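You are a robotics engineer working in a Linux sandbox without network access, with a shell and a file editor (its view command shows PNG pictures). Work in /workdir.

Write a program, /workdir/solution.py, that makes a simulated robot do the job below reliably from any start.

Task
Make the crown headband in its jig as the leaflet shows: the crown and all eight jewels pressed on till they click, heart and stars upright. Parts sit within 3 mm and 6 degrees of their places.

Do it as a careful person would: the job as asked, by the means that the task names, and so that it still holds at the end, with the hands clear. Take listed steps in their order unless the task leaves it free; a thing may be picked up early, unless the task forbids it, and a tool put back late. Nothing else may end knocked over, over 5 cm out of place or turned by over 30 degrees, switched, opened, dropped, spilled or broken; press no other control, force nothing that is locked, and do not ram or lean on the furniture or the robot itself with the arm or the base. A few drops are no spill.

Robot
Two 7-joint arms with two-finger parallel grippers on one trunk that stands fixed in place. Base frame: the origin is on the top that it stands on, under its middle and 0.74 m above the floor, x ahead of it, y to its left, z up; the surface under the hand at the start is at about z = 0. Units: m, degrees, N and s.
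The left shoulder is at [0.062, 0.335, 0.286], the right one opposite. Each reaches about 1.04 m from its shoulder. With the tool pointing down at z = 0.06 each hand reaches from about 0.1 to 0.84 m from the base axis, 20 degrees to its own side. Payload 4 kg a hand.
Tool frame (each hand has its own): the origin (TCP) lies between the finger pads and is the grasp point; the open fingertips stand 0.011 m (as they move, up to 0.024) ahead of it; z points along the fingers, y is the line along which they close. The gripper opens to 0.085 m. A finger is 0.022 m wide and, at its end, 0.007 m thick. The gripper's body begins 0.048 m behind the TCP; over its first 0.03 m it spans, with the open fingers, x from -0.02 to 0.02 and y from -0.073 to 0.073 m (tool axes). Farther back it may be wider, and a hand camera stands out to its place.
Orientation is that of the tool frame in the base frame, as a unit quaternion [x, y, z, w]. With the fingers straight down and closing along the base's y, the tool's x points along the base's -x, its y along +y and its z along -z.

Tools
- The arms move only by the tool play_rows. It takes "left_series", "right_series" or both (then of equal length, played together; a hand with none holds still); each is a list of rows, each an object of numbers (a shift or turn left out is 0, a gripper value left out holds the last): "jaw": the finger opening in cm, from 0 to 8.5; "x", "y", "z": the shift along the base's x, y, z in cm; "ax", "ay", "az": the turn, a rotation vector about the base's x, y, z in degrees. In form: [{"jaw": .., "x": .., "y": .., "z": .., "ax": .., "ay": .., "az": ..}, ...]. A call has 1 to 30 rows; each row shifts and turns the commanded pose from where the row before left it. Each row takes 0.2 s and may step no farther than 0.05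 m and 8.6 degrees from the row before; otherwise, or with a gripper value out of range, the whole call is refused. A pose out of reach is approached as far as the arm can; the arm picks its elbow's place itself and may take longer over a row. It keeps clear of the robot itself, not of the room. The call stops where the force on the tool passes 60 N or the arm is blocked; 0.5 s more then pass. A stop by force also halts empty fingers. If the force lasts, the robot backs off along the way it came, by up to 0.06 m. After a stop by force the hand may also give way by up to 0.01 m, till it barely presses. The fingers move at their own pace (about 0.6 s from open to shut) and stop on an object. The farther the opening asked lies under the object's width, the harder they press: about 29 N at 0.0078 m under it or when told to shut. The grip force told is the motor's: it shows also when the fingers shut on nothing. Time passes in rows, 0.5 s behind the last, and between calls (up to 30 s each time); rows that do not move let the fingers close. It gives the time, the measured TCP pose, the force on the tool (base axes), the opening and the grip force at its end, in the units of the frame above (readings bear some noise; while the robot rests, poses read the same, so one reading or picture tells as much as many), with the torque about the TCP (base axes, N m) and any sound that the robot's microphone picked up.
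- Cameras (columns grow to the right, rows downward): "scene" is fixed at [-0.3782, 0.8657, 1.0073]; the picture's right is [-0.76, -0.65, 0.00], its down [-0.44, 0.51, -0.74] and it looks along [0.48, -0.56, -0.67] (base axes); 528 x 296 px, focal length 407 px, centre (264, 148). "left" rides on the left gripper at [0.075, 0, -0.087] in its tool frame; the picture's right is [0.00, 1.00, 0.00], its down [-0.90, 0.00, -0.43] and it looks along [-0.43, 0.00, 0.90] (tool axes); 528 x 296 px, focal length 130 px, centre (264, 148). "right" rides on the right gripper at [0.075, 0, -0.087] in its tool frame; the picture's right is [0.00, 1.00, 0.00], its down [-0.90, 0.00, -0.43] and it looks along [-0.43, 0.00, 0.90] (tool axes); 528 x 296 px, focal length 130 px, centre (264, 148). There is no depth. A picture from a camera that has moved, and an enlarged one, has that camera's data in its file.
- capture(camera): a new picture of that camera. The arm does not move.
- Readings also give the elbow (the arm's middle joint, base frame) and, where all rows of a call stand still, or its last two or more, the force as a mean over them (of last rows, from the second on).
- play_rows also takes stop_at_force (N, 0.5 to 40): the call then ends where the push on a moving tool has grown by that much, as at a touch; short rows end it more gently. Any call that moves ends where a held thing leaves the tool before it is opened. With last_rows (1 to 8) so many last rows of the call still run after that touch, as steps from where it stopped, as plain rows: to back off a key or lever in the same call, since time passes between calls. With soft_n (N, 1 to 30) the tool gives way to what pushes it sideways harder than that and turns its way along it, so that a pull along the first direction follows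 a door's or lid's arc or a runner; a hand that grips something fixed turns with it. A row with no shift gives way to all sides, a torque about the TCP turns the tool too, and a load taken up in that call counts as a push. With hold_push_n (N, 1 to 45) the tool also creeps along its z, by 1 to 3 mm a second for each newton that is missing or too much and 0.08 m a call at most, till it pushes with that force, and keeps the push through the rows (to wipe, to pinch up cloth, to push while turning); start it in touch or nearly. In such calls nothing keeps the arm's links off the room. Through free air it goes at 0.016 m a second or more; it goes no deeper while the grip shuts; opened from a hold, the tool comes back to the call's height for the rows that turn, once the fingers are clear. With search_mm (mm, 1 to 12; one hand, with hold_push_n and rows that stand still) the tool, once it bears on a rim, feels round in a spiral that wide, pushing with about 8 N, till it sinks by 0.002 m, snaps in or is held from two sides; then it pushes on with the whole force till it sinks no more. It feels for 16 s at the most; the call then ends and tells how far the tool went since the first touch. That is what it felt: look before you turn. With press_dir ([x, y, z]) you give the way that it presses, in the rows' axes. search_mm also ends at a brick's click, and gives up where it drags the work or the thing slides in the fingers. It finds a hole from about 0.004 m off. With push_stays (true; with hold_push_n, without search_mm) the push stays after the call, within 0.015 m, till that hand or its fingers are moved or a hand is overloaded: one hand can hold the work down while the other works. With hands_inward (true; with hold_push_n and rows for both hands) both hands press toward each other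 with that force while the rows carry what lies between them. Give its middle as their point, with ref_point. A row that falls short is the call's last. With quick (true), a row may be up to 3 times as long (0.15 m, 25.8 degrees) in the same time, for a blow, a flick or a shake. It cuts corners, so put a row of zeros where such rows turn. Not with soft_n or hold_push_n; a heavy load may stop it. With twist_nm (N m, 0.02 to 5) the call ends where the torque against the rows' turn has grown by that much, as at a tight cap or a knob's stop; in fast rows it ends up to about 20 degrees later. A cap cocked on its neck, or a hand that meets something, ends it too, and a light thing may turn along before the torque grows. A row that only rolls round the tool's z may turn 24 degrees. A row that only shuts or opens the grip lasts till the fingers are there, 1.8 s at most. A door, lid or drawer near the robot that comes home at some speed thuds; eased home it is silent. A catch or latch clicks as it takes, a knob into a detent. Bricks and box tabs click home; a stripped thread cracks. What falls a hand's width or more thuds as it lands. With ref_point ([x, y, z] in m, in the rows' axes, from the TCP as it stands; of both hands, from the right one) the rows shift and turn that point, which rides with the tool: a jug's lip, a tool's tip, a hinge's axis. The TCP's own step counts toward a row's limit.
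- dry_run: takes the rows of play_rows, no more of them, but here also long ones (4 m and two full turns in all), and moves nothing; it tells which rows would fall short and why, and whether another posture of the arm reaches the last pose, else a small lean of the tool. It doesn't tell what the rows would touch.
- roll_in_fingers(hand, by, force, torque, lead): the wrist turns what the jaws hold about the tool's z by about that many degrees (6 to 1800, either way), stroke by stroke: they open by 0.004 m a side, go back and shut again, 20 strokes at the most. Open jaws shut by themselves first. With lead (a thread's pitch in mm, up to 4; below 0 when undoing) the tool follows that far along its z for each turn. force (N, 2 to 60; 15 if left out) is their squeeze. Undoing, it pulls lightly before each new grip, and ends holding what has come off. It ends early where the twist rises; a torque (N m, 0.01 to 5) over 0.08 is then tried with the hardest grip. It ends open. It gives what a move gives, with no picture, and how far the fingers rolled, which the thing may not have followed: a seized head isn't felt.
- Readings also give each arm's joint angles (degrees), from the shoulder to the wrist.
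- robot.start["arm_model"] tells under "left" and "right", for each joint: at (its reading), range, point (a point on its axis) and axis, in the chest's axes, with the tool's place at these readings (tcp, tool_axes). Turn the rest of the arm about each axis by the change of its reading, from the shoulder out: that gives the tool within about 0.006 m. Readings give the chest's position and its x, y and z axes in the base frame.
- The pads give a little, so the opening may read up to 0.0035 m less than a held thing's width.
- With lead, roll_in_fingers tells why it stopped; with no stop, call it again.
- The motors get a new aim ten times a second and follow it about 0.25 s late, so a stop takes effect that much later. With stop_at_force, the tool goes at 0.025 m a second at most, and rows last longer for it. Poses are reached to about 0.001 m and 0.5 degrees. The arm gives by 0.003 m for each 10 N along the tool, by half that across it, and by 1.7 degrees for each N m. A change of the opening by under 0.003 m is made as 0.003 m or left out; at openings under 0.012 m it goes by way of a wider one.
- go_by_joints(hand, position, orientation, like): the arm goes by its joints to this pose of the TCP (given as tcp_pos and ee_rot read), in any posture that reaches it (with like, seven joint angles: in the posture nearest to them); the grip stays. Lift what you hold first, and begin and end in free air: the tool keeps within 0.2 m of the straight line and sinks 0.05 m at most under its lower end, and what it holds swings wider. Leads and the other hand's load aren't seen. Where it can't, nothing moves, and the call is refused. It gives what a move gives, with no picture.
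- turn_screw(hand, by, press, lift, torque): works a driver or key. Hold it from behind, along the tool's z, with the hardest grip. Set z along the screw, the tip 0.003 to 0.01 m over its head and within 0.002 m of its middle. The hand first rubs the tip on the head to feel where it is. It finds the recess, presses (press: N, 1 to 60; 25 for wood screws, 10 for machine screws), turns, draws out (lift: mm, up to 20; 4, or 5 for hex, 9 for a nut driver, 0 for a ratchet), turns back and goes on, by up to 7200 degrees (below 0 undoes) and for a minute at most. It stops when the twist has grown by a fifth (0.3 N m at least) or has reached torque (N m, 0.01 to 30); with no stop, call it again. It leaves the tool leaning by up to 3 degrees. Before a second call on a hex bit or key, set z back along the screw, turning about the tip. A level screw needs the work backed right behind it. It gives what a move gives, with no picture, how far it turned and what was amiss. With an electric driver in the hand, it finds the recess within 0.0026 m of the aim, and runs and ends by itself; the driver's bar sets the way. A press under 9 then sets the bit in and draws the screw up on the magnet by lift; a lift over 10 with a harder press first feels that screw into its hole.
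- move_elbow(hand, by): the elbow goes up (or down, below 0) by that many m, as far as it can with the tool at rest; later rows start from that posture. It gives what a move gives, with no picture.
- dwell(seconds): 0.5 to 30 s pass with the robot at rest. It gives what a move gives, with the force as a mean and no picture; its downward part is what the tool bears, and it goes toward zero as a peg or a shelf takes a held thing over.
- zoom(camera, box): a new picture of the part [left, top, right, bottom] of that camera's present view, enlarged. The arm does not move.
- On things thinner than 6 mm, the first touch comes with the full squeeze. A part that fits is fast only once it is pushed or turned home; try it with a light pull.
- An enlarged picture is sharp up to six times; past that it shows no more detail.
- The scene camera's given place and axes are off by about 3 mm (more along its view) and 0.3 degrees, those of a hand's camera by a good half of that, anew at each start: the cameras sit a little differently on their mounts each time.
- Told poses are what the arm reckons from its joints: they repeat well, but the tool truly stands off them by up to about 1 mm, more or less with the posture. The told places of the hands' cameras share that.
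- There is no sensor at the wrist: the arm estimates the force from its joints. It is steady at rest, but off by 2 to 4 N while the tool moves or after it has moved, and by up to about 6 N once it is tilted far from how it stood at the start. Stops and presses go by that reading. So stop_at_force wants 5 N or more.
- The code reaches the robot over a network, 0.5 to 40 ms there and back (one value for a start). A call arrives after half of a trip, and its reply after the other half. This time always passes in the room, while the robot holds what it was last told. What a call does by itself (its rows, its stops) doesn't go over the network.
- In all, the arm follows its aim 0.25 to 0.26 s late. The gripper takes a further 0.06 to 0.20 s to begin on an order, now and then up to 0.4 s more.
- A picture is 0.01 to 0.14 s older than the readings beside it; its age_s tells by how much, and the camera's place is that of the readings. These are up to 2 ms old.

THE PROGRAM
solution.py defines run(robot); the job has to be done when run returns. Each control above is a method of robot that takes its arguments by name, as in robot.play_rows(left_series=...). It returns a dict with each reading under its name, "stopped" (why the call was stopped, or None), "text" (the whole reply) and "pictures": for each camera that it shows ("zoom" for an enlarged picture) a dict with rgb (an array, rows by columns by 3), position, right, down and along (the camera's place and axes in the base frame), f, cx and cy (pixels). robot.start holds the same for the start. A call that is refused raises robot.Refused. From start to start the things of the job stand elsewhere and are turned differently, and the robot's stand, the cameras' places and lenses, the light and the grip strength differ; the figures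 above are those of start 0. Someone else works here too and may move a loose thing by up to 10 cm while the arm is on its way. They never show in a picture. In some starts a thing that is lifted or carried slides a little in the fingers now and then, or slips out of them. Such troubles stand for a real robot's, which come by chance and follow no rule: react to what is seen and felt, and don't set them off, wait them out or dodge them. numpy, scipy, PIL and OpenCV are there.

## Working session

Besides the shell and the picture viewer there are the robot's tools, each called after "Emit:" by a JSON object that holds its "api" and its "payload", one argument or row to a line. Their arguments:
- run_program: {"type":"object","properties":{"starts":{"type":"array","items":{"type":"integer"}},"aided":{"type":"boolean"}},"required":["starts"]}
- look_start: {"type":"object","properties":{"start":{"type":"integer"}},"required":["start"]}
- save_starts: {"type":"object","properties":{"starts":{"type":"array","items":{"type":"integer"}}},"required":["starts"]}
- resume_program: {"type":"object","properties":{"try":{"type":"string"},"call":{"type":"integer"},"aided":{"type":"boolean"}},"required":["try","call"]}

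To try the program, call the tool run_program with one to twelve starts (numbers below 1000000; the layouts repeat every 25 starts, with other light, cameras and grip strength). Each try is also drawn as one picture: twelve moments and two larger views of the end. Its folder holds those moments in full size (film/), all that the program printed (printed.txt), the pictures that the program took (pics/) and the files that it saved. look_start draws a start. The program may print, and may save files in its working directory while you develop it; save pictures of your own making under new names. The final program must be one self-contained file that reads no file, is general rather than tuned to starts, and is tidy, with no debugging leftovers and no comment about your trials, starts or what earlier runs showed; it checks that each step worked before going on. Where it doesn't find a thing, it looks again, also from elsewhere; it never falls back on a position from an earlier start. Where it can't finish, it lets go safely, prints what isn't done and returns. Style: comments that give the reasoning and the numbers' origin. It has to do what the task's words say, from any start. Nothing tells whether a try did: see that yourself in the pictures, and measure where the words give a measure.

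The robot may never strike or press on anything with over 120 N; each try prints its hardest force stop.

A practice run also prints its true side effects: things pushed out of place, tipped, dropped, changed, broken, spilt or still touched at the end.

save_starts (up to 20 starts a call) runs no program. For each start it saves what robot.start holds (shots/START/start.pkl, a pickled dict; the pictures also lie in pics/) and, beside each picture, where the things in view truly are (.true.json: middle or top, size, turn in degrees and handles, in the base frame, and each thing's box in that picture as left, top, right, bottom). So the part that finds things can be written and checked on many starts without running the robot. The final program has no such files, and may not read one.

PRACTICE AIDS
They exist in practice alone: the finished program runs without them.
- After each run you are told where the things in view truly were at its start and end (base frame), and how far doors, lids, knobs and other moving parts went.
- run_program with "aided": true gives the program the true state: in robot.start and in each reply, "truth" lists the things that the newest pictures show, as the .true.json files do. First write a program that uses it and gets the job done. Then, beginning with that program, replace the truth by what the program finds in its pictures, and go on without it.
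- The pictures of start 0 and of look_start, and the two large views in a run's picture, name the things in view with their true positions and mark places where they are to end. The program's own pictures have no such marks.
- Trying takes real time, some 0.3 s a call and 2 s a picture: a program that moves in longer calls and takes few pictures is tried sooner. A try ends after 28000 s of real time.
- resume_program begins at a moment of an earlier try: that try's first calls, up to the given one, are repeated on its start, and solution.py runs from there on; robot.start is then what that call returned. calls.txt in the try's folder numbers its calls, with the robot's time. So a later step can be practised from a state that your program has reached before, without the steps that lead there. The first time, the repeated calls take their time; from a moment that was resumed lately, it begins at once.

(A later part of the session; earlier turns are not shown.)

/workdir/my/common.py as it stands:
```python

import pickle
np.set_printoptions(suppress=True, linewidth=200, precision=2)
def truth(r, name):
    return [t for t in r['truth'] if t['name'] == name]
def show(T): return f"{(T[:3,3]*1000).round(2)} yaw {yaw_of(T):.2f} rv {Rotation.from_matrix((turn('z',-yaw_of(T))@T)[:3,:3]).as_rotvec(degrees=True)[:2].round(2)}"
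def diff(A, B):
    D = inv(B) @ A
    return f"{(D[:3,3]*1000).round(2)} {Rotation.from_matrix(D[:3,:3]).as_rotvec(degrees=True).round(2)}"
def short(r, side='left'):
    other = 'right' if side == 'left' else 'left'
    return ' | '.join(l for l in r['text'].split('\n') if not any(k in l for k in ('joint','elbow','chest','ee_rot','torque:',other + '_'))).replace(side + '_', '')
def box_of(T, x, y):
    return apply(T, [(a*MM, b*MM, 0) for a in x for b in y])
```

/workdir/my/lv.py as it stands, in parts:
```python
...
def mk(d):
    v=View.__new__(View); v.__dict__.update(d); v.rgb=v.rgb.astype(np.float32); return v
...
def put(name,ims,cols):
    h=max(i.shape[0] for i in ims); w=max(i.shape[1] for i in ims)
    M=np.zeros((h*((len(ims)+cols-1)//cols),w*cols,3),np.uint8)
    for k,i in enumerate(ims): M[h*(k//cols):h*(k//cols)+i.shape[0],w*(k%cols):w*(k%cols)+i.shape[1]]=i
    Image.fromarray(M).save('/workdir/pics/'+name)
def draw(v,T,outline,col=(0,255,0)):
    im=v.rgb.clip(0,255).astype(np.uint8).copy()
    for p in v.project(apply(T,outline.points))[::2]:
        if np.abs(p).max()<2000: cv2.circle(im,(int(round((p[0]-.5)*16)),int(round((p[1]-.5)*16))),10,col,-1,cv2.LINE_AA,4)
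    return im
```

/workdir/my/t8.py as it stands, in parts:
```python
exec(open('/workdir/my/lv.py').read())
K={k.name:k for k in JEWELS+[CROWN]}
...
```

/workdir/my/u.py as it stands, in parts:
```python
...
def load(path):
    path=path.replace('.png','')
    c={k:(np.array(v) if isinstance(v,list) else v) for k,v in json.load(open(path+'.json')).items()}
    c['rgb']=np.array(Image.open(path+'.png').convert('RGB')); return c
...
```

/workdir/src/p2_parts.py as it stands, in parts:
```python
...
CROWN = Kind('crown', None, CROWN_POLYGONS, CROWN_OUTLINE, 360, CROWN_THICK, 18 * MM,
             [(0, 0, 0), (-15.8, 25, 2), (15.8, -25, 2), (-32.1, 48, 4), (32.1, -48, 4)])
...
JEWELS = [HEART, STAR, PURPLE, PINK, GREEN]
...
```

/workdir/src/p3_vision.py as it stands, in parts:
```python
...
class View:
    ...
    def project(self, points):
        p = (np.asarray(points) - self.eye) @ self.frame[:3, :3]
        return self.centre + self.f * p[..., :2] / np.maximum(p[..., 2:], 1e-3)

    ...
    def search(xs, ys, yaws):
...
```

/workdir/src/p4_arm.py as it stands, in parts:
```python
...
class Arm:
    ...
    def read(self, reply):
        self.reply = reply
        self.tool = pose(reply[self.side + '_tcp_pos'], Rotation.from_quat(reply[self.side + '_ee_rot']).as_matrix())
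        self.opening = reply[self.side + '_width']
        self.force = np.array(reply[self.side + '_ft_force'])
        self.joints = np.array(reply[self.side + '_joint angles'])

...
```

```bash
cd /workdir && f=runs/019_start1/log.txt; sed -n '/== crown/,/placed/p' $f | grep -v ' aim \|n=1 q=[01].[90]' | cut -c1-150 | tail -16;  sed -n '/== green/,$p' $f | cut -c1-150 | grep -v 'pick green.*n=1\|match\|plan' | head -42; grep measure_crown $f | tail -4 | cut -c1-150
```

```text
== crown t=43.2 [ 160.1 -158.3   18. ] yaw 70.0 tilt 0.0
  plan left across 2 tool [ 150.9 -182.7   29. ] yaw -94.2 tilt 0.0 spin 0 gap [27, 56]
   match 0.85 [ 160.1 -160.3   18. ] yaw 66.0 tilt 0.0
  plan left across 4 tool [ 152.6 -206.    25.2] yaw -83.0 tilt 0.6 spin 0 gap [29, 52]
   fit#4 pick crown n=2 q=0.93 d=[-0.33 -0.04  0.55] [-0.1   0.19  0.02] | [ 162.  -156.9   13.4] yaw 64.9 tilt 0.7
   fit#6 pick crown n=3 q=0.90 d=[-0.1   0.01  0.13] [-0.03  0.03  0.01] | [ 161.9 -157.    13.5] yaw 64.9 tilt 0.7
   fit#7 pick crown n=1 q=0.82 d=[-0.11  0.06  0.06] [ 0.   -0.04  0.  ] | [ 161.8 -157.    13.5] yaw 64.9 tilt 0.7
   fit#8 check_hold crown n=2 q=0.50 d=[ 0.2  -1.49  0.33] [-1.1   2.01  1.11] | [ 163.4 -157.4   13.8] yaw 66.0 tilt 2.7
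  picked w 59.7/60.5 grip 43.0
   fit#9 check_hold crown n=2 q=0.48 d=[-1.94  1.07  0.63] [-1.3 -0.9 -2.2] | [ 300.2 -262.8   43.8] yaw -47.3 tilt 1.6
    home [ 257.9 -237.5   39.3] q [ 69.8  52.7  -3.3  71.8   5.7  55.1 119.2]
    PRESS False [0.2 0.1 7.3]
   fit#10 check_hold crown n=2 q=0.93 d=[-2.92  4.5   0.69] [ 3.21 -2.13  2.92] | [ 301.9 -261.1   44.6] yaw -42.3 tilt 3.9
    home [ 258.8 -240.4   41.1] q [ 70.9  54.   -2.6  68.7   5.9  58.1 116.4]
    PRESS True [ 0.3 -0.2  1. ]
  placed t=79.1
== green round jewel t=281.2 [ 476.1 -532.3   12.3] yaw 0.0 tilt 0.0
   fit#67 sight green  n=1 q=1.00 d=[-0.52  1.13 -2.46] [ 0.03  0.02 -1.91] | [ 475.6 -531.2    9.8] yaw -1.9 tilt 0.0
   fit#68 pick green  n=2 q=0.90 d=[-1.13 -0.58  3.2 ] [-0.01  0.02 -0.18] | [ 476.4 -532.1   13. ] yaw 105.9 tilt 0.0
   fit#70 pick green  n=3 q=0.84 d=[-0.22  0.13  0.02] [-0.02  0.05  0.11] | [ 476.1 -532.    12.3] yaw 106.0 tilt 0.0
   fit#72 check_hold green  n=1 q=0.90 d=[ 0.13 -0.18 -0.  ] [ 0.01 -0.01  0.69] | [ 476.2 -531.8   12.3] yaw 106.7 tilt 0.0
  picked w 14.8/14.6 grip 42.8
   fit#73 check_hold green  n=1 q=1.00 d=[ 1.07  0.31 -0.46] [ 0.02 -0.02  0.16] | [ 265.8 -219.7   51.5] yaw 169.8 tilt 0.1
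    home [ 268.5 -219.3   53.6] q [ 25.8  21.6  -1.  140.3  -1.4  21.2 -18.4]
      aim 64.6 at [ 268.9 -219.1   64.6] F [ 1.1 -0.1 -0.4] w 14.8 
      aim 62.6 at [ 268.  -219.    62.4] F [1.6 0.1 0.4] w 14.8 
      aim 61.1 at [ 268.3 -219.9   61.1] F [1.9 0.  0.6] w 14.8 
      aim 60.1 at [ 268.2 -219.    59.6] F [ 2.  -1.5  0.1] w 14.8 
      aim 55.6 at [ 269.3 -219.7   55.9] F [ 2.  -1.2  2.2] w 14.8 
      aim 53.1 at [ 269.3 -219.6   55.8] F [ 1.3 -1.4  9.7] w 14.8 
      aim 50.6 at [ 269.4 -219.6   55.8] F [ 0.9 -1.6 15.7] w 14.8 
      aim 48.1 at [ 269.6 -219.4   55.4] F [ 0.3 -2.1 23.7] w 14.8 
      aim 45.6 at [ 270.2 -219.    53.5] F [ 0.9 -2.3 24.7] w 14.8 
      aim 43.1 at [ 270.4 -219.1   51.3] F [ 0.6 -0.3 24.5] w 14.8 
      aim 40.6 at [ 270.4 -219.1   51.2] F [-0.9 -0.3 33.3] w 14.8 
      aim 51.2 at [ 269.2 -219.4   51.4] F [ 1.3  0.  -0.5] w 14.8 
    PRESS False [ 0.7 -0.1 -2.2]
   fit#74 check_hold green  n=1 q=0.88 d=[-1.94  1.14 -2.68] [ 0.01 -0.02 -6.29] | [ 268.  -221.4   49. ] yaw 163.5 tilt 0.1
    home [ 266.6 -217.8   57.8] q [ 25.7  21.4  -0.9 140.1  -1.4  21.7 -18.3]
      aim 68.8 at [ 266.5 -217.7   68.4] F [ 2.  -0.3 -0.2] w 17.1 
      aim 59.8 at [ 266.4 -217.7   59.4] F [1.1 0.2 0. ] w 17.1 
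      aim 57.3 at [ 266.8 -217.5   56.8] F [ 1.7 -0.8 -0.7] w 17.1 
      aim 54.8 at [ 266.5 -218.2   54.4] F [ 1.8 -1.1 -0.1] w 17.1 
      aim 52.3 at [ 266.7 -218.1   54.2] F [ 1.  -1.   5.8] w 17.1 
      aim 49.8 at [ 267.1 -216.9   51.1] F [0.  1.1 8.8] w 17.1 
      aim 47.3 at [ 267.  -216.9   51. ] F [ 0.4  0.7 16. ] w 17.1 
      aim 44.8 at [ 267.  -216.8   50.9] F [ 0.   0.4 21.9] w 17.1 
      aim 42.3 at [ 266.9 -216.8   50.9] F [-0.5  0.1 27.7] w 17.1 
      aim 39.8 at [ 266.9 -216.8   50.8] F [-1.6  0.2 36.6] w 17.1 
      aim 50.8 at [ 266.8 -217.3   51.1] F [1.3 0.1 4.4] w 17.1 
    PRESS False [ 0.2  0.5 -6.7]
 TROUBLE place Trouble('the green round jewel has slipped out of the fingers') t=333.2
  let go
== green round jewel t=344.3 [ 352.1 -464.3   12.3] yaw 0.0 tilt 0.0
   fit#75 sight green  n=1 q=1.00 d=[-0.35  0.8  -2.57] [ 0.04  0.02 -1.74] | [ 351.7 -462.8    9.7] yaw -1.7 tilt 0.0
   fit#76 pick green  n=2 q=1.00 d=[-0.9  -0.31  2.44] [-0.02  0.01 -2.44] | [ 352.3 -463.6   12.2] yaw 103.8 tilt 0.0
   fit#78 pick green  n=3 q=1.00 d=[ 0.27  0.11 -0.56] [-0.03  0.01  1.37] | [ 352.2 -463.4   11.7] yaw 105.2 tilt 0.1
   fit#80 check_hold green  n=1 q=1.00 d=[ 0.09 -0.03 -0.  ] [ 0.01 -0.02  0.81] | [ 352.4 -463.7   12.3] yaw 106.0 tilt 0.1
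   fit#47 measure_crown crown n=2 q=0.75 d=[0.14 1.04 0.01] [-0.    0.   -0.65] | [ 303.1 -266.4   27.9] yaw -46.2 tilt 0.0
   fit#56 measure_crown crown n=2 q=0.80 d=[ 0.03 -0.33  0.01] [-0.01  0.01 -0.39] | [ 302.9 -266.6   27.9] yaw -46.5 tilt 0.0
   fit#65 measure_crown crown n=2 q=0.64 d=[ 0.87  0.11 -0.04] [ 0.01 -0.03  0.15] | [ 303.6 -267.2   27.8] yaw -46.4 tilt 0.0
   fit#85 measure_crown crown n=2 q=0.72 d=[-0.3  -0.8   0.06] [ 0.01 -0.02 -0.11] | [ 302.8 -267.5   27.9] yaw -46.5 tilt 0.0
```

```bash
cd /workdir && cat > my/t9.py <<'E'
import re,glob,sys,numpy as np
np.set_printoptions(suppress=True,linewidth=200,precision=1)
num=lambda s:np.array([float(x) for x in s.split()])
for d in sorted(glob.glob(f'/workdir/runs/{sys.argv[1]}*')):
    out=[]
    for l in open(d+'/log.txt'):
        if l.startswith('=='): k=l.split()[1][:3]
        if l.startswith('    home'): home=num(re.search(r'\[(.*?)\]',l)[1]); rows=[]
        if l.startswith('      aim'):
            m=re.findall(r'\[(.*?)\]',l); rows.append(np.r_[num(m[0])-home,num(m[1])[2],float(l.split()[1])-home[2],'SNAP' in l])
        if 'PRESS' in l:
            R=np.array(rows); c=[r for r in R if r[2]-r[4]>1.3 and r[4]<4]
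            c=c[0] if c else R[-2]; sn=R[R[:,5]>0]
            out.append(f"{k} {np.hypot(*c[:2]):.1f}/{c[2]:.1f}/"+(f"{sn[0][2]:.1f}@{sn[0][3]:.0f}" if len(sn) else 'X'))
    print(d[-7:],' | '.join(out))
E
python3 my/t9.py 019; python3 my/t9.py 018 | grep -v start14
```

```text
_start1 cro 1.0/6.9/X | cro 0.7/2.4/0.9@14 | red 0.1/0.1/-1.0@15 | blu 0.2/-0.4/-1.4@21 | blu 0.3/0.4/-0.9@21 | pur 0.5/0.3/-0.7@14 | pin 0.0/0.9/-0.5@15 | pin 0.4/0.0/-1.1@19 | gre 0.9/2.2/X | gre 0.3/-3.6/X | gre 0.2/3.8/X | gre 0.4/3.7/X | gre 0.2/3.8/X | gre 0.7/0.1/-0.9@16
start14 cro 0.4/1.2/0.0@13 | red 0.8/0.4/-0.7@16 | blu 0.1/1.0/X | blu 0.6/0.4/-0.6@16 | blu 0.2/-0.8/X | blu 0.5/-0.7/-1.7@23 | pur 0.3/-1.2/X | pur 0.5/0.4/-0.6@16 | pin 0.4/-1.4/-2.5@17 | pin 0.5/0.2/-1.0@16 | gre 0.5/0.4/-0.7@16 | gre 0.8/0.4/-0.6@15
start17 cro 0.4/1.5/0.3@12 | red 1.2/0.3/-0.7@19 | blu 0.8/0.2/-1.1@15 | blu 0.4/0.2/-0.9@17 | pur 0.7/0.2/-0.9@18 | pin 0.5/0.4/-0.6@16 | pin 0.4/0.3/-0.7@18 | gre 0.4/0.3/-0.9@17 | gre 0.9/0.4/-0.8@17
_start9 cro 0.7/2.4/1.1@16 | red 0.3/0.3/-0.6@17 | blu 0.3/1.0/-0.6@19 | blu 1.0/0.5/-0.6@18 | pur 1.0/0.4/-1.1@21 | pin 0.5/0.4/-0.5@16 | pin 0.4/0.2/-0.9@17 | gre 0.2/0.4/-1.0@17 | gre 0.3/0.2/-0.9@16
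_start0 cro 0.6/0.2/-0.3@16 | red 0.8/1.1/-0.8@17 | blu 0.5/0.9/-0.7@19 | blu 0.5/2.9/0.2@20 | pur 0.1/1.4/-0.8@17 | pin 0.1/1.7/-0.4@17 | pin 0.5/-0.7/-2.2@15 | gre 0.2/-0.5/-2.4@17 | gre 0.4/0.6/-1.5@19
start13 cro 0.7/0.5/-0.4@15 | red 0.6/3.1/X | red 0.4/3.0/2.1@21 | blu 0.5/2.5/1.7@16 | blu 0.5/2.4/1.4@23 | pur 1.0/2.4/1.5@13 | pin 0.7/1.7/0.7@15 | pin 0.2/2.4/1.1@16 | gre 0.6/0.3/-0.9@18 | gre 0.9/1.7/0.4@20
start17 cro 0.4/1.0/-0.3@12 | red 0.4/2.1/0.8@24
start18 cro 0.5/0.4/-0.6@16 | red 0.3/2.2/0.4@18 | blu 0.1/0.5/-0.6@17 | blu 0.2/1.0/-0.1@16 | pur 0.7/1.8/0.2@18 | pin 0.0/1.4/0.4@13 | pin 0.6/1.9/0.3@18 | gre 0.4/1.1/-0.1@17 | gre 0.6/0.3/-1.8@18
_start9 cro 1.0/2.1/X | cro 0.6/2.1/X | cro 1.4/5.7/X | cro 1.1/2.1/0.5@22 | red 0.6/2.6/2.0@18 | blu 0.6/2.1/0.5@22 | blu 0.8/1.1/-0.3@19 | pur 0.7/2.3/0.9@20 | pin 1.1/-0.2/-1.2@13 | pin 0.8/2.2/1.0@21 | gre 1.1/0.0/-1.1@15 | gre 0.9/1.6/0.3@17
```

```bash
cd /workdir && cat > my/t6.py <<'E'
exec(open('/workdir/my/lv.py').read())
K={k.name:k for k in JEWELS+[CROWN]}
ims=[]
F=pickle.load(open(f'/workdir/runs/{sys.argv[1]}/fits.pkl','rb'))
for i in map(int,sys.argv[2:]):
    g=F[i]; v=mk(g[2][-1]); im=draw(v,g[6],K[g[1]].outline); u=v.project(g[6][:3,3]).astype(int)
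    if g[1]!='crown': im=cv2.resize(im[:,154:374],(264,355))
    cv2.putText(im,str(i),(3,15),0,.5,(255,255,0)); ims.append(im)
put('a.png',ims,4 if g[1]!='crown' else 2)
E
python3 my/t6.py 019_start1 72 73 74 80 81 82 83 84; grep -E 'fit#8[0-4]|home' runs/019_start1/log.txt | tail -9 | cut -c1-140
```

```text
   fit#80 check_hold green  n=1 q=1.00 d=[ 0.09 -0.03 -0.  ] [ 0.01 -0.02  0.81] | [ 352.4 -463.7   12.3] yaw 106.0 tilt 0.1
   fit#81 check_hold green  n=1 q=1.00 d=[ 0.64  0.08 -0.85] [ 0.01 -0.02 -0.29] | [ 265.3 -219.3   51.3] yaw 169.5 tilt 0.1
    home [ 267.7 -219.6   53.5] q [ 25.7  21.5  -0.8 140.5  -2.4  21.1 -18.4]
   fit#82 check_hold green  n=1 q=1.00 d=[ 0.73  0.15 -0.91] [ 0.01 -0.02  0.02] | [ 265.7 -219.5   51.1] yaw 169.5 tilt 0.1
    home [ 267.7 -219.6   53.5] q [ 25.6  21.5  -0.8 140.4  -2.4  21.1 -18.3]
   fit#83 check_hold green  n=1 q=1.00 d=[ 0.73  0.22 -0.89] [ 0.01 -0.03  0.62] | [ 265.8 -219.7   51.3] yaw 170.1 tilt 0.2
    home [ 268.7 -219.5   53.4] q [ 25.5  21.5  -0.8 140.4  -2.4  21.1 -18.3]
   fit#84 check_hold green  n=1 q=0.95 d=[ 0.69  0.14 -0.83] [ 0.01 -0.02 -0.55] | [ 265.3 -219.5   50.7] yaw 169.1 tilt 0.2
    home [ 266.7 -219.7   53.5] q [ 25.2  21.8  -1.  140.2  -2.8  21.6 -18.2]
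```

View /workdir/pics/a.png

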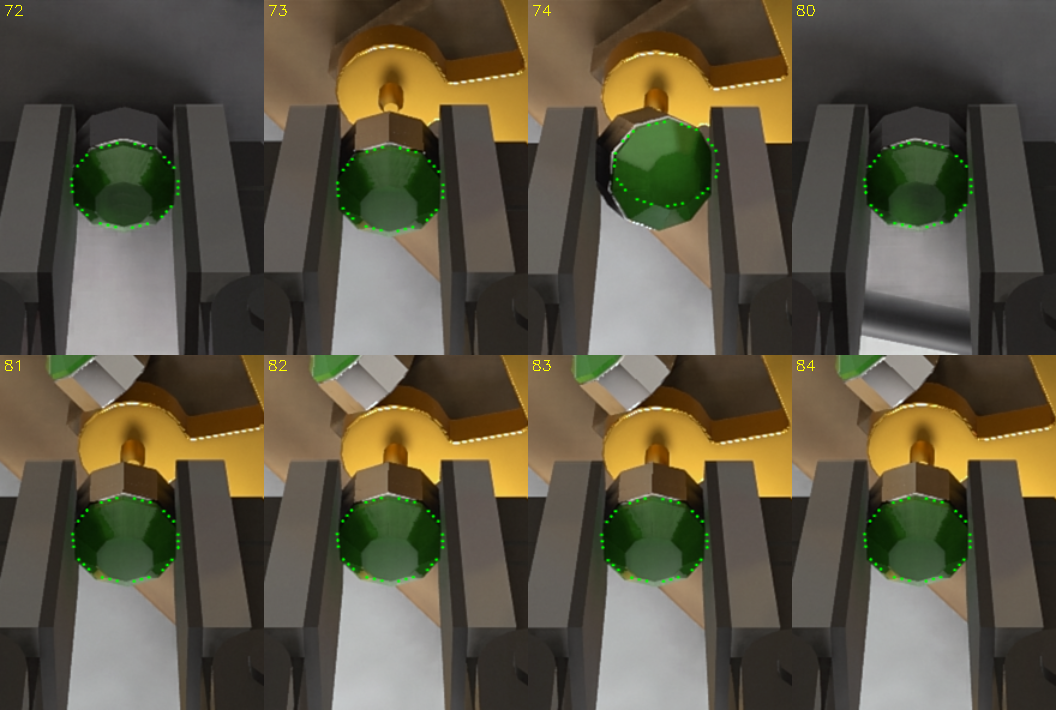

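```bash
cd /workdir && wc -l src/*.py && cat src/p5_job.py
```

```text
   89 src/p1_head.py
  145 src/p2_parts.py
  360 src/p3_vision.py
  177 src/p4_arm.py
  495 src/p5_job.py
 1266 total

# ---------------------------------------------------------------------------------------------
# The job
# ---------------------------------------------------------------------------------------------

HIGH = 0.33  # a TCP height that clears the leaflet
HOVER = 0.09  # over a grip for the first close look: the camera sees the whole crown past the fingers
NEAR = 0.03  # for the second look; the two lines of sight differ by 12 degrees, which gives the height
CARRY_Z = 0.055  # a carried part's underside passes the tallest thing on the jig by 15 mm
JAW_GAP = 4 * MM  # room for each finger beside a part
TOUCH = 8  # N; the force estimate wanders by up to 4 N while the arm moves
FIRM = 32  # N; push fits take 30 N at the most
ATTEMPTS = 8


class Plan:
    """How a part is taken and set: hold is the tool's pose in the part's frame."""

    def __init__(self, kind, arm, grip, hold, part, spin):
        self.kind, self.arm, self.grip, self.hold = kind, arm, grip, hold
        self.part, self.spin = part, spin  # spin: how the part's frame ends up turned on its seat
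        self.depth = hold[2, 3]  # as planned; hold itself follows what is measured
        self.open = min(FULL_OPENING, grip.width + 2 * JAW_GAP)
        self.shut = max(0.0, grip.width - 0.012)  # the full squeeze comes at 8 mm under the width

    def hand(self):
        """The hand with the part in it."""
        rim = apply(inv(self.hold), self.kind.outline.points[::6])
        return np.r_[HAND_BALLS, np.c_[rim, np.full(len(rim), self.kind.thick)]]


def tool_on(kind, grip, flip, lean):
    """The tool's pose in a part's frame. The pads' lowest corner stays 1 mm over the part's underside."""
    tips = -kind.thick + 1 * MM + PAD_WIDTH / 2 * abs(np.sin(np.radians(lean)))
    return grip.frame @ shift(z=tips) @ turn('z', flip) @ turn('y', lean) @ DOWN @ shift(z=-tip_ahead(grip.width))


def levelled(T, view):
    """A jewel's height is measured to 1 mm only. If it is about that of the table or the tray, take that one."""
    z = min((SETTING, TRAY_Z + SETTING), key=lambda z: abs(z - T[2, 3]))
    sight = T[:3, 3] - view.eye
    return shift(*sight * (z - T[2, 3]) / sight[2]) @ T if abs(z - T[2, 3]) < 2.5 * MM else T


class Job:
    def __init__(self, robot):
        self.robot = robot
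        self.arms = [Arm(robot, 'left'), Arm(robot, 'right')]
        self.arm = self.arms[0]  # the one at work
        self.room = self.leaflet = self.tab = self.crown = None
        self.views = []  # the latest wide pictures of the loose parts
        self.emptied = []  # where those pictures still show a part that has been taken since
        self.measured_from = None  # the arm, and the tool's pose, that last measured the place to be filled
        self.failed = []  # tool poses from which a pick has not worked
        self.done = []  # (kind, place in the crown's frame) of the jewels that are on
        self.holding = None

    # ----- getting about -----

    def other(self, arm):
        return self.arms[arm is self.arms[0]]

    def route(self, arm, goal, hand):
        """The poses of the best way to goal: straight up, then one or two swings by the joints."""
        other = self.other(arm).body(self.other(arm).tool, self.other(arm).joints)

        def gap(T, joints):
            body = arm.body(T, joints, hand)
            return min(self.room.clearance(body), gap_between(body, other))

        if arm.joints_for(goal) is None:
            raise Trouble('the %s arm does not reach there' % arm.side)
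        # The room is known to about 1 cm, so 3 cm are wanted, unless an end of the way has less.
        wanted = min(0.03, gap(arm.aim, arm.joints), gap(goal, arm.joints_for(goal)))
        best, lowest = None, np.inf
        for detour, height in product([None, (0.07, 0), (-0.07, 0), (0, 0.07), (0, -0.07)], np.arange(0, 0.37, 0.03)):
            cost = max(0, height - min(arm.aim[2, 3], goal[2, 3])) + 0.05 * (detour is not None)
            if cost >= lowest:
                continue
            up, over = arm.lifted(arm.aim, height), arm.lifted(goal, height)
            stops, joints = [up, over], [arm.joints if up is arm.aim else arm.joints_for(up), arm.joints_for(over)]
            if detour:
                stops.insert(1, shift(*detour) @ arm.tool_at(np.mean(joints, axis=0)))
                joints.insert(1, arm.joints_for(stops[1]))
                if joints[1] is None:
                    continue
            path = [(arm.tool_at(q), q) for a, b in zip(joints, joints[1:]) for q in np.linspace(a, b, 15)]
            least = min(gap(T, q) for T, q in path)
            sag = min(up[2, 3], over[2, 3]) - min(T[2, 3] for T, _ in path)
            cost += 10 * max(0, wanted - least)
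            if cost < lowest and sag < 0.012 and least > min(0.008, wanted) - 4 * MM:
                best, lowest = stops, cost
        if best is None:
            raise Trouble('no clear way for the %s arm' % arm.side)
        return best

    def travel(self, arm, goal, hand=HAND_BALLS):
        up, *swings = self.route(arm, goal, hand)
        if not ((up is arm.aim or arm.move(up)) and all(arm.swing_to(T) for T in swings)
                and (swings[-1] is goal or arm.move(goal))):
            raise Trouble('the hand was stopped on its way')

    def take_over(self, arm, tools):
        """Make this the arm at work, and park the other one clear of its way between these tool poses."""
        self.arm, other = arm, self.other(arm)
        joints = [arm.joints_for(T) for T in tools]
        swept = np.concatenate([arm.body(arm.tool_at(q), q) for q in np.linspace(joints[0], joints[-1], 5)])
        now = arm.body(arm.tool, arm.joints)
        spots = []
        for swing in range(-75, 76, 15):
            T = pose((*other.shoulder[:2], HIGH)) @ turn('z', swing) @ shift(0.27) @ turn('z', 180) @ DOWN
            body = other.body(T, other.joints_for(T))
            if self.room.clearance(body) > 0.03 and gap_between(body, now) > 0.03:
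                spots.append((min(0.15, gap_between(body, swept)) - 0.05 * distance(T, other.tool), T))
        room, best = max(spots, key=lambda spot: spot[0], default=(0, None))
        if best is not None and (other.tool[2, 3] < HIGH - 0.03
                                 or gap_between(other.body(other.tool, other.joints), swept) < room - 0.02):
            self.travel(other, best)

    def strain(self, arm, T):
        """(cost, joints) for working at tool pose T and looking from above it; None if that can't be done."""
        joints = arm.joints_for(T)
        if joints is None or arm.joints_for(raised(T, HOVER)) is None:
            return None
        gap = self.room.clearance(arm.body(T, joints))
        # One unit of cost is worth a degree of lean.
        return (400 * max(0, 0.03 - gap) + max(0, joints[3] - 140), joints) if gap > -0.01 else None

    def choose(self, kind, part, seat, view=None):
        """The best arm, grip and lean that serve both where the part lies and on its seat.

        Near its own shoulder an arm can't hold the tool upright. It then leans about the line
        on which the fingers close, so the pads still lie flat and the part stays level.
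        """
        best, lowest = None, np.inf
        spins = [turn('z', a) for a in range(0, 360, kind.symmetry)]
        for lean in sorted(range(-21, 22, 3), key=abs):
            for arm, grip, flip in product(self.arms, kind.grips, (0, 180)):
                hold = tool_on(kind, grip, flip, lean)
                base = abs(lean) + grip.cost
                if base >= lowest:
                    continue
                free = [spin for spin in spins if self.fingers_fit(seat @ spin @ grip.frame, grip.width)]
                picks, places = ([(spin, *s) for spin in choice if (s := self.strain(arm, T @ spin @ hold))]
                                 for T, choice in ((part, spins), (seat, free)))
                for (start, cost_1, joints_1), (end, cost_2, joints_2) in product(picks, places):
                    tool = part @ start @ hold
                    cost = (base + cost_1 + cost_2 + np.abs(joints_1 - joints_2).sum() / 80
                            + np.abs(joints_1 - arm.joints).sum() / 160
                            + 3 * (not self.is_measured(kind, arm, seat @ end @ hold))
                            + 15 * sum(distance(tool, T) < 0.02 and angle(tool, T) < 25 for T in self.failed))
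                    if view is not None:
                        cost += 8 * self.wood_under_fingers(view, part @ grip.frame, grip.width)
                    if cost < lowest:
                        best, lowest = Plan(kind, arm, grip, hold, part @ start, end), cost
        if best is None:
            raise Trouble('neither arm can take the %s to its place' % kind.name)
        return best

    def fingers_fit(self, frame, width):
        """Whether the fingers, leaning and opened again, stay clear of the jewels that are on."""
        room = (PAD_WIDTH / 2 + 4 * MM, width / 2 + JAW_GAP + PAD_THICK + 1 * MM)
        return not any((np.abs(apply(inv(frame) @ self.crown @ place, kind.outline.points)[:, :2]) < room).all(axis=1).any()
                       for kind, place in self.done)

    @staticmethod
    def wood_under_fingers(view, frame, width):
        """The table is grey, so colour beside the crown is wood, which may stand in a finger's way."""
        spots = [(x * MM, side * (width / 2 + y * MM), -5 * MM)
                 for x in range(-10, 11, 4) for y in (3, 7, 11) for side in (-1, 1)]
        return (view.sample(view.saturation, view.project(apply(frame, spots))[None]) > 0.25).mean()

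    # ----- finding things -----

    def survey(self):
        """Raise the hands, calibrate their cameras, and find the leaflet and the band."""
        for arm in self.arms:
            # A hand may start astride the leaflet's top edge, so it first goes straight up.
            arm.move(raised(arm.tool, max(0, HIGH - 0.02 - arm.tool[2, 3])), 0.04, FULL_OPENING)
        scene = self.robot.start['pictures']['scene']
        views = [View(scene, told_frame(scene), white_balance(scene['rgb']))]
        pending = list(self.arms)
        # The walls aren't known yet, so the hands stay close in front of the trunk.
        for x, y, z in ((0.275, 0.17, HIGH), (0.24, 0.14, HIGH + 0.04), (0.22, 0.2, HIGH)):
            for arm in self.arms[::-1]:
                if not arm.move(shift(x, np.copysign(y, arm.shoulder[1]), z) @ DOWN, 0.04):
                    raise Trouble('the hand was stopped on its way to look around')
            pending = [arm for arm in pending if not arm.calibrate()]
            self.views = [arm.look_around() for arm in self.arms]
            views += self.views
            self.tab = find_tab(views[1:])
            self.leaflet = None if self.tab is None else find_leaflet(views, self.tab)
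            if self.leaflet is not None and not pending:
                break
        if self.leaflet is None:
            raise Trouble('the band and the leaflet were not both found')
        self.room = Room(self.tab, self.leaflet, self.arms)
        self.views += [arm.look_at(shift(0.25, arm.tool[1, 3]), 0.15, 0.35) for arm in self.arms]

    def lookouts(self, last_seen):
        """Yields wide pictures: first those at hand, then new ones from along the table."""
        yield self.views
        spots = [self.tab @ shift(x, -0.04, 0.17) for x in (0, 0.22, -0.22, 0.42, -0.42)]
        for yaws in ((90, 270), (0, 180)):
            for spot in sorted(spots, key=lambda T: distance(T, last_seen)):
                ways = [(s[0] + 3 * (arm is not self.arm), arm, T) for arm in self.arms
                        for T in (spot @ turn('z', yaw) @ DOWN for yaw in yaws) if (s := self.strain(arm, T))]
                if ways:
                    _, arm, T = min(ways, key=lambda way: way[0])
                    self.take_over(arm, [T])
                    self.travel(arm, T)
                    self.views = [arm.look_around(), arm.look_at(raised(T, -T[2, 3]) @ shift(0.03), 0.11, 0.16)]
                    self.emptied = []
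                    yield self.views

    def locate(self, kind, last_seen):
        """Where a loose part of this kind lies, to within a centimetre or two."""
        step, rim, turn_step = (4 * MM, 10 * MM, 10) if kind is CROWN else (2 * MM, 5 * MM, 36)
        for views in self.lookouts(last_seen):
            # The leaflet's drawings look like the parts, and so do the jewels that are on.
            ignored = [leaflet_face(self.leaflet)] + [hull_of(k, self.crown @ T) for k, T in self.done] + self.emptied
            found = search_views(views, ignored, colour_map(kind), shift(*self.tab[:2, 3], kind.rest_z), 0.55, step,
                                 kind.polygons, np.arange(0, kind.symmetry, turn_step), rim, 1 if kind is CROWN else 12)
            for score, T in found:
                # From afar, bits of the pink band pass for red or pink jewels.
                from_band = -cv2.pointPolygonTest(BAND.astype(np.float32), tuple((inv(self.tab) @ T)[:2, 3] / MM), True)
                if score > (0.8 if kind in (HEART, PINK) and from_band < 16 else 0.45):
                    return T
        raise Trouble('no %s is to be seen' % kind.name)

    def measure_tab(self, plan):
        """Measure the tab from the pose in which the crown will be set, so that the arm's errors cancel."""
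        arm, edge = plan.arm, hue_edge(BAND_HUE)
        self.travel(arm, raised(self.tab @ CROWN_SEAT @ plan.hold, HOVER))
        view = arm.look_at(self.tab @ shift(y=-0.03), 0.07, 0.06)
        plane = shift(*self.tab[:3, 3])
        _, tab = search_views([view], [], lambda v: v.colour(BAND_HUE), plane, 0.16, 1.5 * MM, [BAND, TAB_CORNERS],
                              yaw_of(self.tab) + np.arange(-14, 15, 2), 5 * MM)[0]
        views = []
        for height, reaches in ((HOVER, (4, 2.5, 1.5, 1)), (NEAR, (1.5, 1))):
            arm.move(raised(tab @ CROWN_SEAT @ plan.hold, height))
            views.append(arm.look_at(tab, 0.03, 0.014))
            stages = [(r * MM, edge) for r in reaches] + [(0.6 * MM, any_edge)]
            tab, quality = fit_outline(views, tab, TAB_OUTLINE, stages, (5, 5, 0.5, 0.1, 0.1, 3))
            if quality < 0.5:
                raise Trouble("the band's tab was not made out")
        self.tab, self.measured_from = tab, (arm, arm.tool)
        arm.move(raised(arm.aim, HOVER - NEAR))

    def measure_crown(self, arm, tool):
        """Measure the crown on the jig from two heights over this tool pose; the arm ends at the upper one.

        The band has a millimetre of play in the jig, so each press shifts the crown a little;
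        its height and tilt stay. Returns close pictures of the jewel that was set last.
        """
        views, close = [], []
        for height in (NEAR + 0.01, HOVER):
            arm.move(raised(tool, height), opening=FULL_OPENING)
            views.append(arm.look_at(self.crown, 0.074, 0.05))
            close += [arm.look_at(self.crown @ place, 0.016, 0.016) for _, place in self.done[-1:]]
        level = flat(*self.crown[:3, 3], yaw_of(self.crown))
        crown, quality = fit_part(views, CROWN, level, 4 * MM, (3, 3, 0.15 if self.done else 0.4, 0.1, 0.1, 3), self.done)
        if quality < 0.5:
            raise Trouble('the crown was not made out on the jig')
        self.crown, self.measured_from = crown, (arm, tool)
        return close

    def seat(self, place):
        return self.tab @ CROWN_SEAT if place is None else self.crown @ place

    def is_measured(self, kind, arm, tool):
        return bool(self.measured_from) and self.measured_from[0] is arm and (
            kind is not CROWN or angle(self.measured_from[1], tool) < 90)

    def prepare(self, plan, place):
        """Have the seat measured by the arm that will fill it; True if the arm had to go there."""
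        arm, tool = plan.arm, self.seat(place) @ plan.spin @ plan.hold
        self.take_over(arm, [plan.part @ plan.hold, tool])
        if self.is_measured(plan.kind, arm, tool):
            return False
        if place is None:
            self.measure_tab(plan)
        else:
            self.travel(arm, raised(tool, HOVER))
            self.measure_crown(arm, tool)
        return True

    # ----- picking -----

    def sight(self, plan):
        """From above the part: a new wide picture, and the part's pose fitted in a close one."""
        arm, kind = plan.arm, plan.kind
        self.views, self.emptied = [arm.look_around()], []
        score, part = match_part(arm.look_at(plan.part, kind.radius + 0.02, kind.radius + 0.02), kind, plan.part, 0.025)
        if score < 0.45:
            raise Trouble('the %s is no longer where it was seen' % kind.name)
        view = arm.look_at(part, kind.radius + 0.008, kind.radius + 0.008)
        if kind is CROWN:
            part, quality = fit_part([view], kind, part, 9 * MM, (10, 10, 12, 12, 12, 6))
        else:
            part, quality = fit_part([view], kind, part, 2.5 * MM, (5, 5, 3, 0.3, 0.3, 10))
        if quality < 0.4:
            self.failed.append(plan.part @ plan.hold)
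            raise Trouble('the %s was not made out' % kind.name)
        if any(np.linalg.norm((self.crown @ place - part)[:2, 3]) < 0.01 for _, place in self.done):
            raise Trouble('that %s is on the crown already' % kind.name)
        return part, view

    def pick(self, kind, rough, place):
        """Take the part. Returns the plan, with hold as the part really sits in the fingers."""
        plan = self.choose(kind, rough, self.seat(place))
        for _ in range(3):
            self.prepare(plan, place)
            arm = plan.arm
            self.travel(arm, raised(plan.part @ plan.hold, HOVER))
            part, view = self.sight(plan)
            plan = self.choose(kind, part, self.seat(place), view if kind is CROWN else None)
            if plan.arm is arm and not self.prepare(plan, place):
                break
        if angle(arm.aim, plan.part @ plan.hold) > 20:
            self.travel(arm, raised(plan.part @ plan.hold, HOVER))
        # Two more looks, the last with the fingers round the part: it may have been moved meanwhile.
        views, tilt = [view], 10 if kind is CROWN else 0.3
        for height, reach in ((NEAR, 4 * MM), (0, 1.5 * MM)):
            goal = plan.part @ shift(z=height) @ plan.hold
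            if height:
                arm.move(goal, opening=plan.open)
            elif not arm.move(goal, 0.005, stop_at_force=TOUCH) and distance(arm.tool, goal) > 1.5 * MM:
                self.failed.append(goal)
                raise Trouble('something is in the way of the fingers at the ' + kind.name)
            views.append(arm.look_at(plan.part, kind.radius + 0.005, kind.radius + 0.005))
            plan.part, _ = fit_part(views, kind, plan.part, reach, (5, 5, 5, tilt, tilt, 10))
            if fit_part(views[-1:], kind, plan.part, 1 * MM, (0.3,) * 6)[1] < 0.35:
                self.views = []
                raise Trouble('the %s has moved' % kind.name)
            if kind is not CROWN:
                plan.part = levelled(plan.part, views[-1])
        goal = plan.part @ plan.hold
        if distance(arm.aim, goal) > 0.7 * MM:
            arm.move(goal, 0.002, stop_at_force=TOUCH)
        arm.grip(plan.shut)
        self.holding, self.emptied = plan, [hull_of(kind, plan.part)]
        if abs(arm.opening - plan.grip.width) > 2.5 * MM:
            self.failed.append(goal)
            raise Trouble('the fingers did not close squarely on the ' + kind.name)
        plan.hold = inv(plan.part) @ arm.tool
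        self.check_hold(plan, (2, 2, 0.05, 0.2, 0.2, 8) if kind is not CROWN else (3,) * 6)
        return plan

    @staticmethod
    def check_opening(plan):
        if abs(plan.arm.opening - plan.grip.width) > 4 * MM:
            raise Trouble('the %s has slipped out of the fingers' % plan.kind.name)

    def check_hold(self, plan, leeway):
        """Measure how the part sits in the fingers now."""
        arm, kind = plan.arm, plan.kind
        self.check_opening(plan)
        guess = arm.tool @ inv(plan.hold)
        if kind is CROWN:
            views = [arm.look_at(guess @ shift(x), 0.04, 0.05) for x in (-0.036, 0.036)]
        else:
            views = [arm.look_at(guess, 0.016, 0.016)]
        part, quality = fit_part(views, kind, guess, 4 * MM if kind is CROWN else 2.5 * MM, leeway)
        if quality < 0.35:
            raise Trouble('the %s was not made out in the fingers' % kind.name)
        # A jewel's apparent size changes with the light. One that hasn't moved in the picture hasn't slid.
        slide, sight = (part - guess)[:3, 3], unit(guess[:3, 3] - views[0].eye)
        if kind is not CROWN and np.linalg.norm(np.cross(slide, sight)) < 0.45 * MM:
            part = shift(*-sight * (slide @ sight)) @ part
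        plan.hold = inv(part) @ views[0].tool

    # ----- setting -----

    def press(self, arm, home):
        """Bring the tool down to home and push till it clicks; returns whether it did.

        The joints stick by up to a millimetre, so the aim is corrected by the readings on the last
        free millimetres. The arm is a spring of 1.4 to 3 N/mm: aiming deeper raises the push.
        """
        bias = np.zeros(3)
        for height in (11, 9, 7.5, 6.5):
            arm.move(pose(bias) @ raised(home, height * MM), 0.003)
            miss = (home - arm.tool)[:3, 3] * (1, 1, 0)
            if np.linalg.norm(miss) < 0.25 * MM:
                break
            bias += 0.8 * miss
        idle, arm.clicked = arm.force[2], False
        for depth in np.arange(-2, 30, 2.5) * MM:
            arm.move(pose(bias) @ raised(home, -depth), 0.0015)
            push, short = arm.force[2] - idle, arm.tool[2, 3] - home[2, 3]
            # Pegs and studs slide in freely till 1.5 mm from home; a part that stands higher has missed.
            if arm.clicked or push > (FIRM if short < 3 * MM else TOUCH):
                break
        # Ease off, or the tool would plunge to its aim when the fingers let go.
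        arm.move(pose(bias) @ raised(home, arm.tool[2, 3] - home[2, 3]), 0.005)
        return arm.clicked

    def place(self, plan, place):
        """Carry the part to its seat, press it home and let go."""
        arm, kind = plan.arm, plan.kind
        seat = self.seat(place) @ plan.spin
        height = CARRY_Z + kind.thick + (PEGS if kind is CROWN else 0)
        arm.move(raised(arm.aim, max(0.02, height - plan.part[2, 3])), 0.01)
        self.check_opening(plan)
        self.travel(arm, raised(seat @ plan.hold, height - seat[2, 3]), plan.hand())
        leeway = (3,) * 6 if kind is CROWN else (1, 0.7, 1.5, 0.2, 0.2, 5)
        # A socket takes its stud from about 1 mm off; after a miss, try that far to each side.
        for x, y in ((0, 0), (0, 0), (1, 0), (-1, 0), (0, 1), (0, -1)):
            arm.move(raised(seat @ plan.hold, 0.016), 0.008)
            self.check_hold(plan, leeway)
            if self.press(arm, seat @ plan.hold @ shift(x * MM, y * MM)):
                break
            if (inv(seat) @ arm.tool)[2, 3] < plan.depth + 0.5 * MM:
                # The part has slid up between the fingers, and their tips bear on the crown: take it higher.
                rise = plan.depth + 3 * MM - (inv(seat) @ arm.tool)[2, 3]
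                arm.grip(plan.open)
                arm.move(raised(arm.aim, rise), 0.003)
                arm.grip(plan.shut)
                plan.hold = raised(plan.hold, plan.depth + 1.5 * MM - plan.hold[2, 3])
        else:
            self.measured_from = None
            raise Trouble('the %s did not click' % kind.name)
        arm.grip(plan.open)
        self.holding = self.measured_from = None
        if place is None:
            self.crown = seat
        else:
            self.done.append((kind, place))

    def inspect(self, plan, place):
        """Rise from a part that has clicked and see that it sits in its place."""
        arm, kind, tool = plan.arm, plan.kind, plan.arm.aim
        arm.move(raised(tool, 0.016), 0.008)
        close = self.measure_crown(arm, tool)
        if place is None:
            seat, part = self.seat(place), self.crown
        else:
            seat = self.seat(place) @ plan.spin
            if match_part(close[0], kind, seat, 0.005)[0] < 0.3:
                self.done.pop()
                raise Trouble('the %s is not on the crown' % kind.name)
            part, _ = fit_part(close, kind, seat, 2.5 * MM, (3, 3, 0.5, 0.2, 0.2, 8))
        if distance(part, seat) > 3 * MM or (kind.symmetry > 36 and angle(part, seat) > 6):
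            print('The %s has clicked, but does not look straight.' % kind.name)

    def let_go(self):
        """After trouble: set down what is held where it was taken, open the fingers and rise."""
        arm, plan, self.holding = self.arm, self.holding, None
        if plan and arm.opening > plan.grip.width - 6 * MM:
            goal = plan.part @ plan.hold
            if distance(arm.aim, goal) > 0.01:
                arm.move(arm.lifted(arm.aim, goal[2, 3] + CARRY_Z), 0.01)
                try:
                    self.travel(arm, raised(goal, CARRY_Z), plan.hand())
                except (Trouble, self.robot.Refused):
                    goal = raised(arm.aim, goal[2, 3] - arm.aim[2, 3])
                arm.move(raised(goal, -1 * MM), 0.005, stop_at_force=TOUCH)
        if plan:
            arm.grip(plan.open)
            self.views = []
        arm.move(arm.lifted(arm.aim, 0.12), 0.01)
        arm.grip(FULL_OPENING)

    def attach(self, kind, place):
        """Put one part on, trying again after trouble; returns whether it is on."""
        last_seen, self.failed, count = self.tab, [], len(self.done)
        for _ in range(ATTEMPTS):
            try:
                last_seen = self.locate(kind, last_seen)
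                plan = self.pick(kind, last_seen, place)
                self.place(plan, place)
                self.inspect(plan, place)
            except (Trouble, self.robot.Refused) as trouble:
                print('Trouble:', trouble)
                self.let_go()
            if self.crown is not None if place is None else len(self.done) > count:
                return True
        return False


def run(robot):
    job = Job(robot)
    to_do = [(CROWN, None)] + [(kind, shift(x * MM, y * MM, SETTING)) for kind, (x, y) in STEPS]
    try:
        job.survey()
        while to_do and job.attach(*to_do[0]):
            to_do.pop(0)
    except (Trouble, robot.Refused) as trouble:
        print('Trouble:', trouble)
    job.arm.move(job.arm.lifted(job.arm.aim, 0.18))
    if to_do:
        print('Not done:', ', '.join(kind.name for kind, _ in to_do))
    else:
        print('The crown and all eight jewels have clicked into their places.')
```

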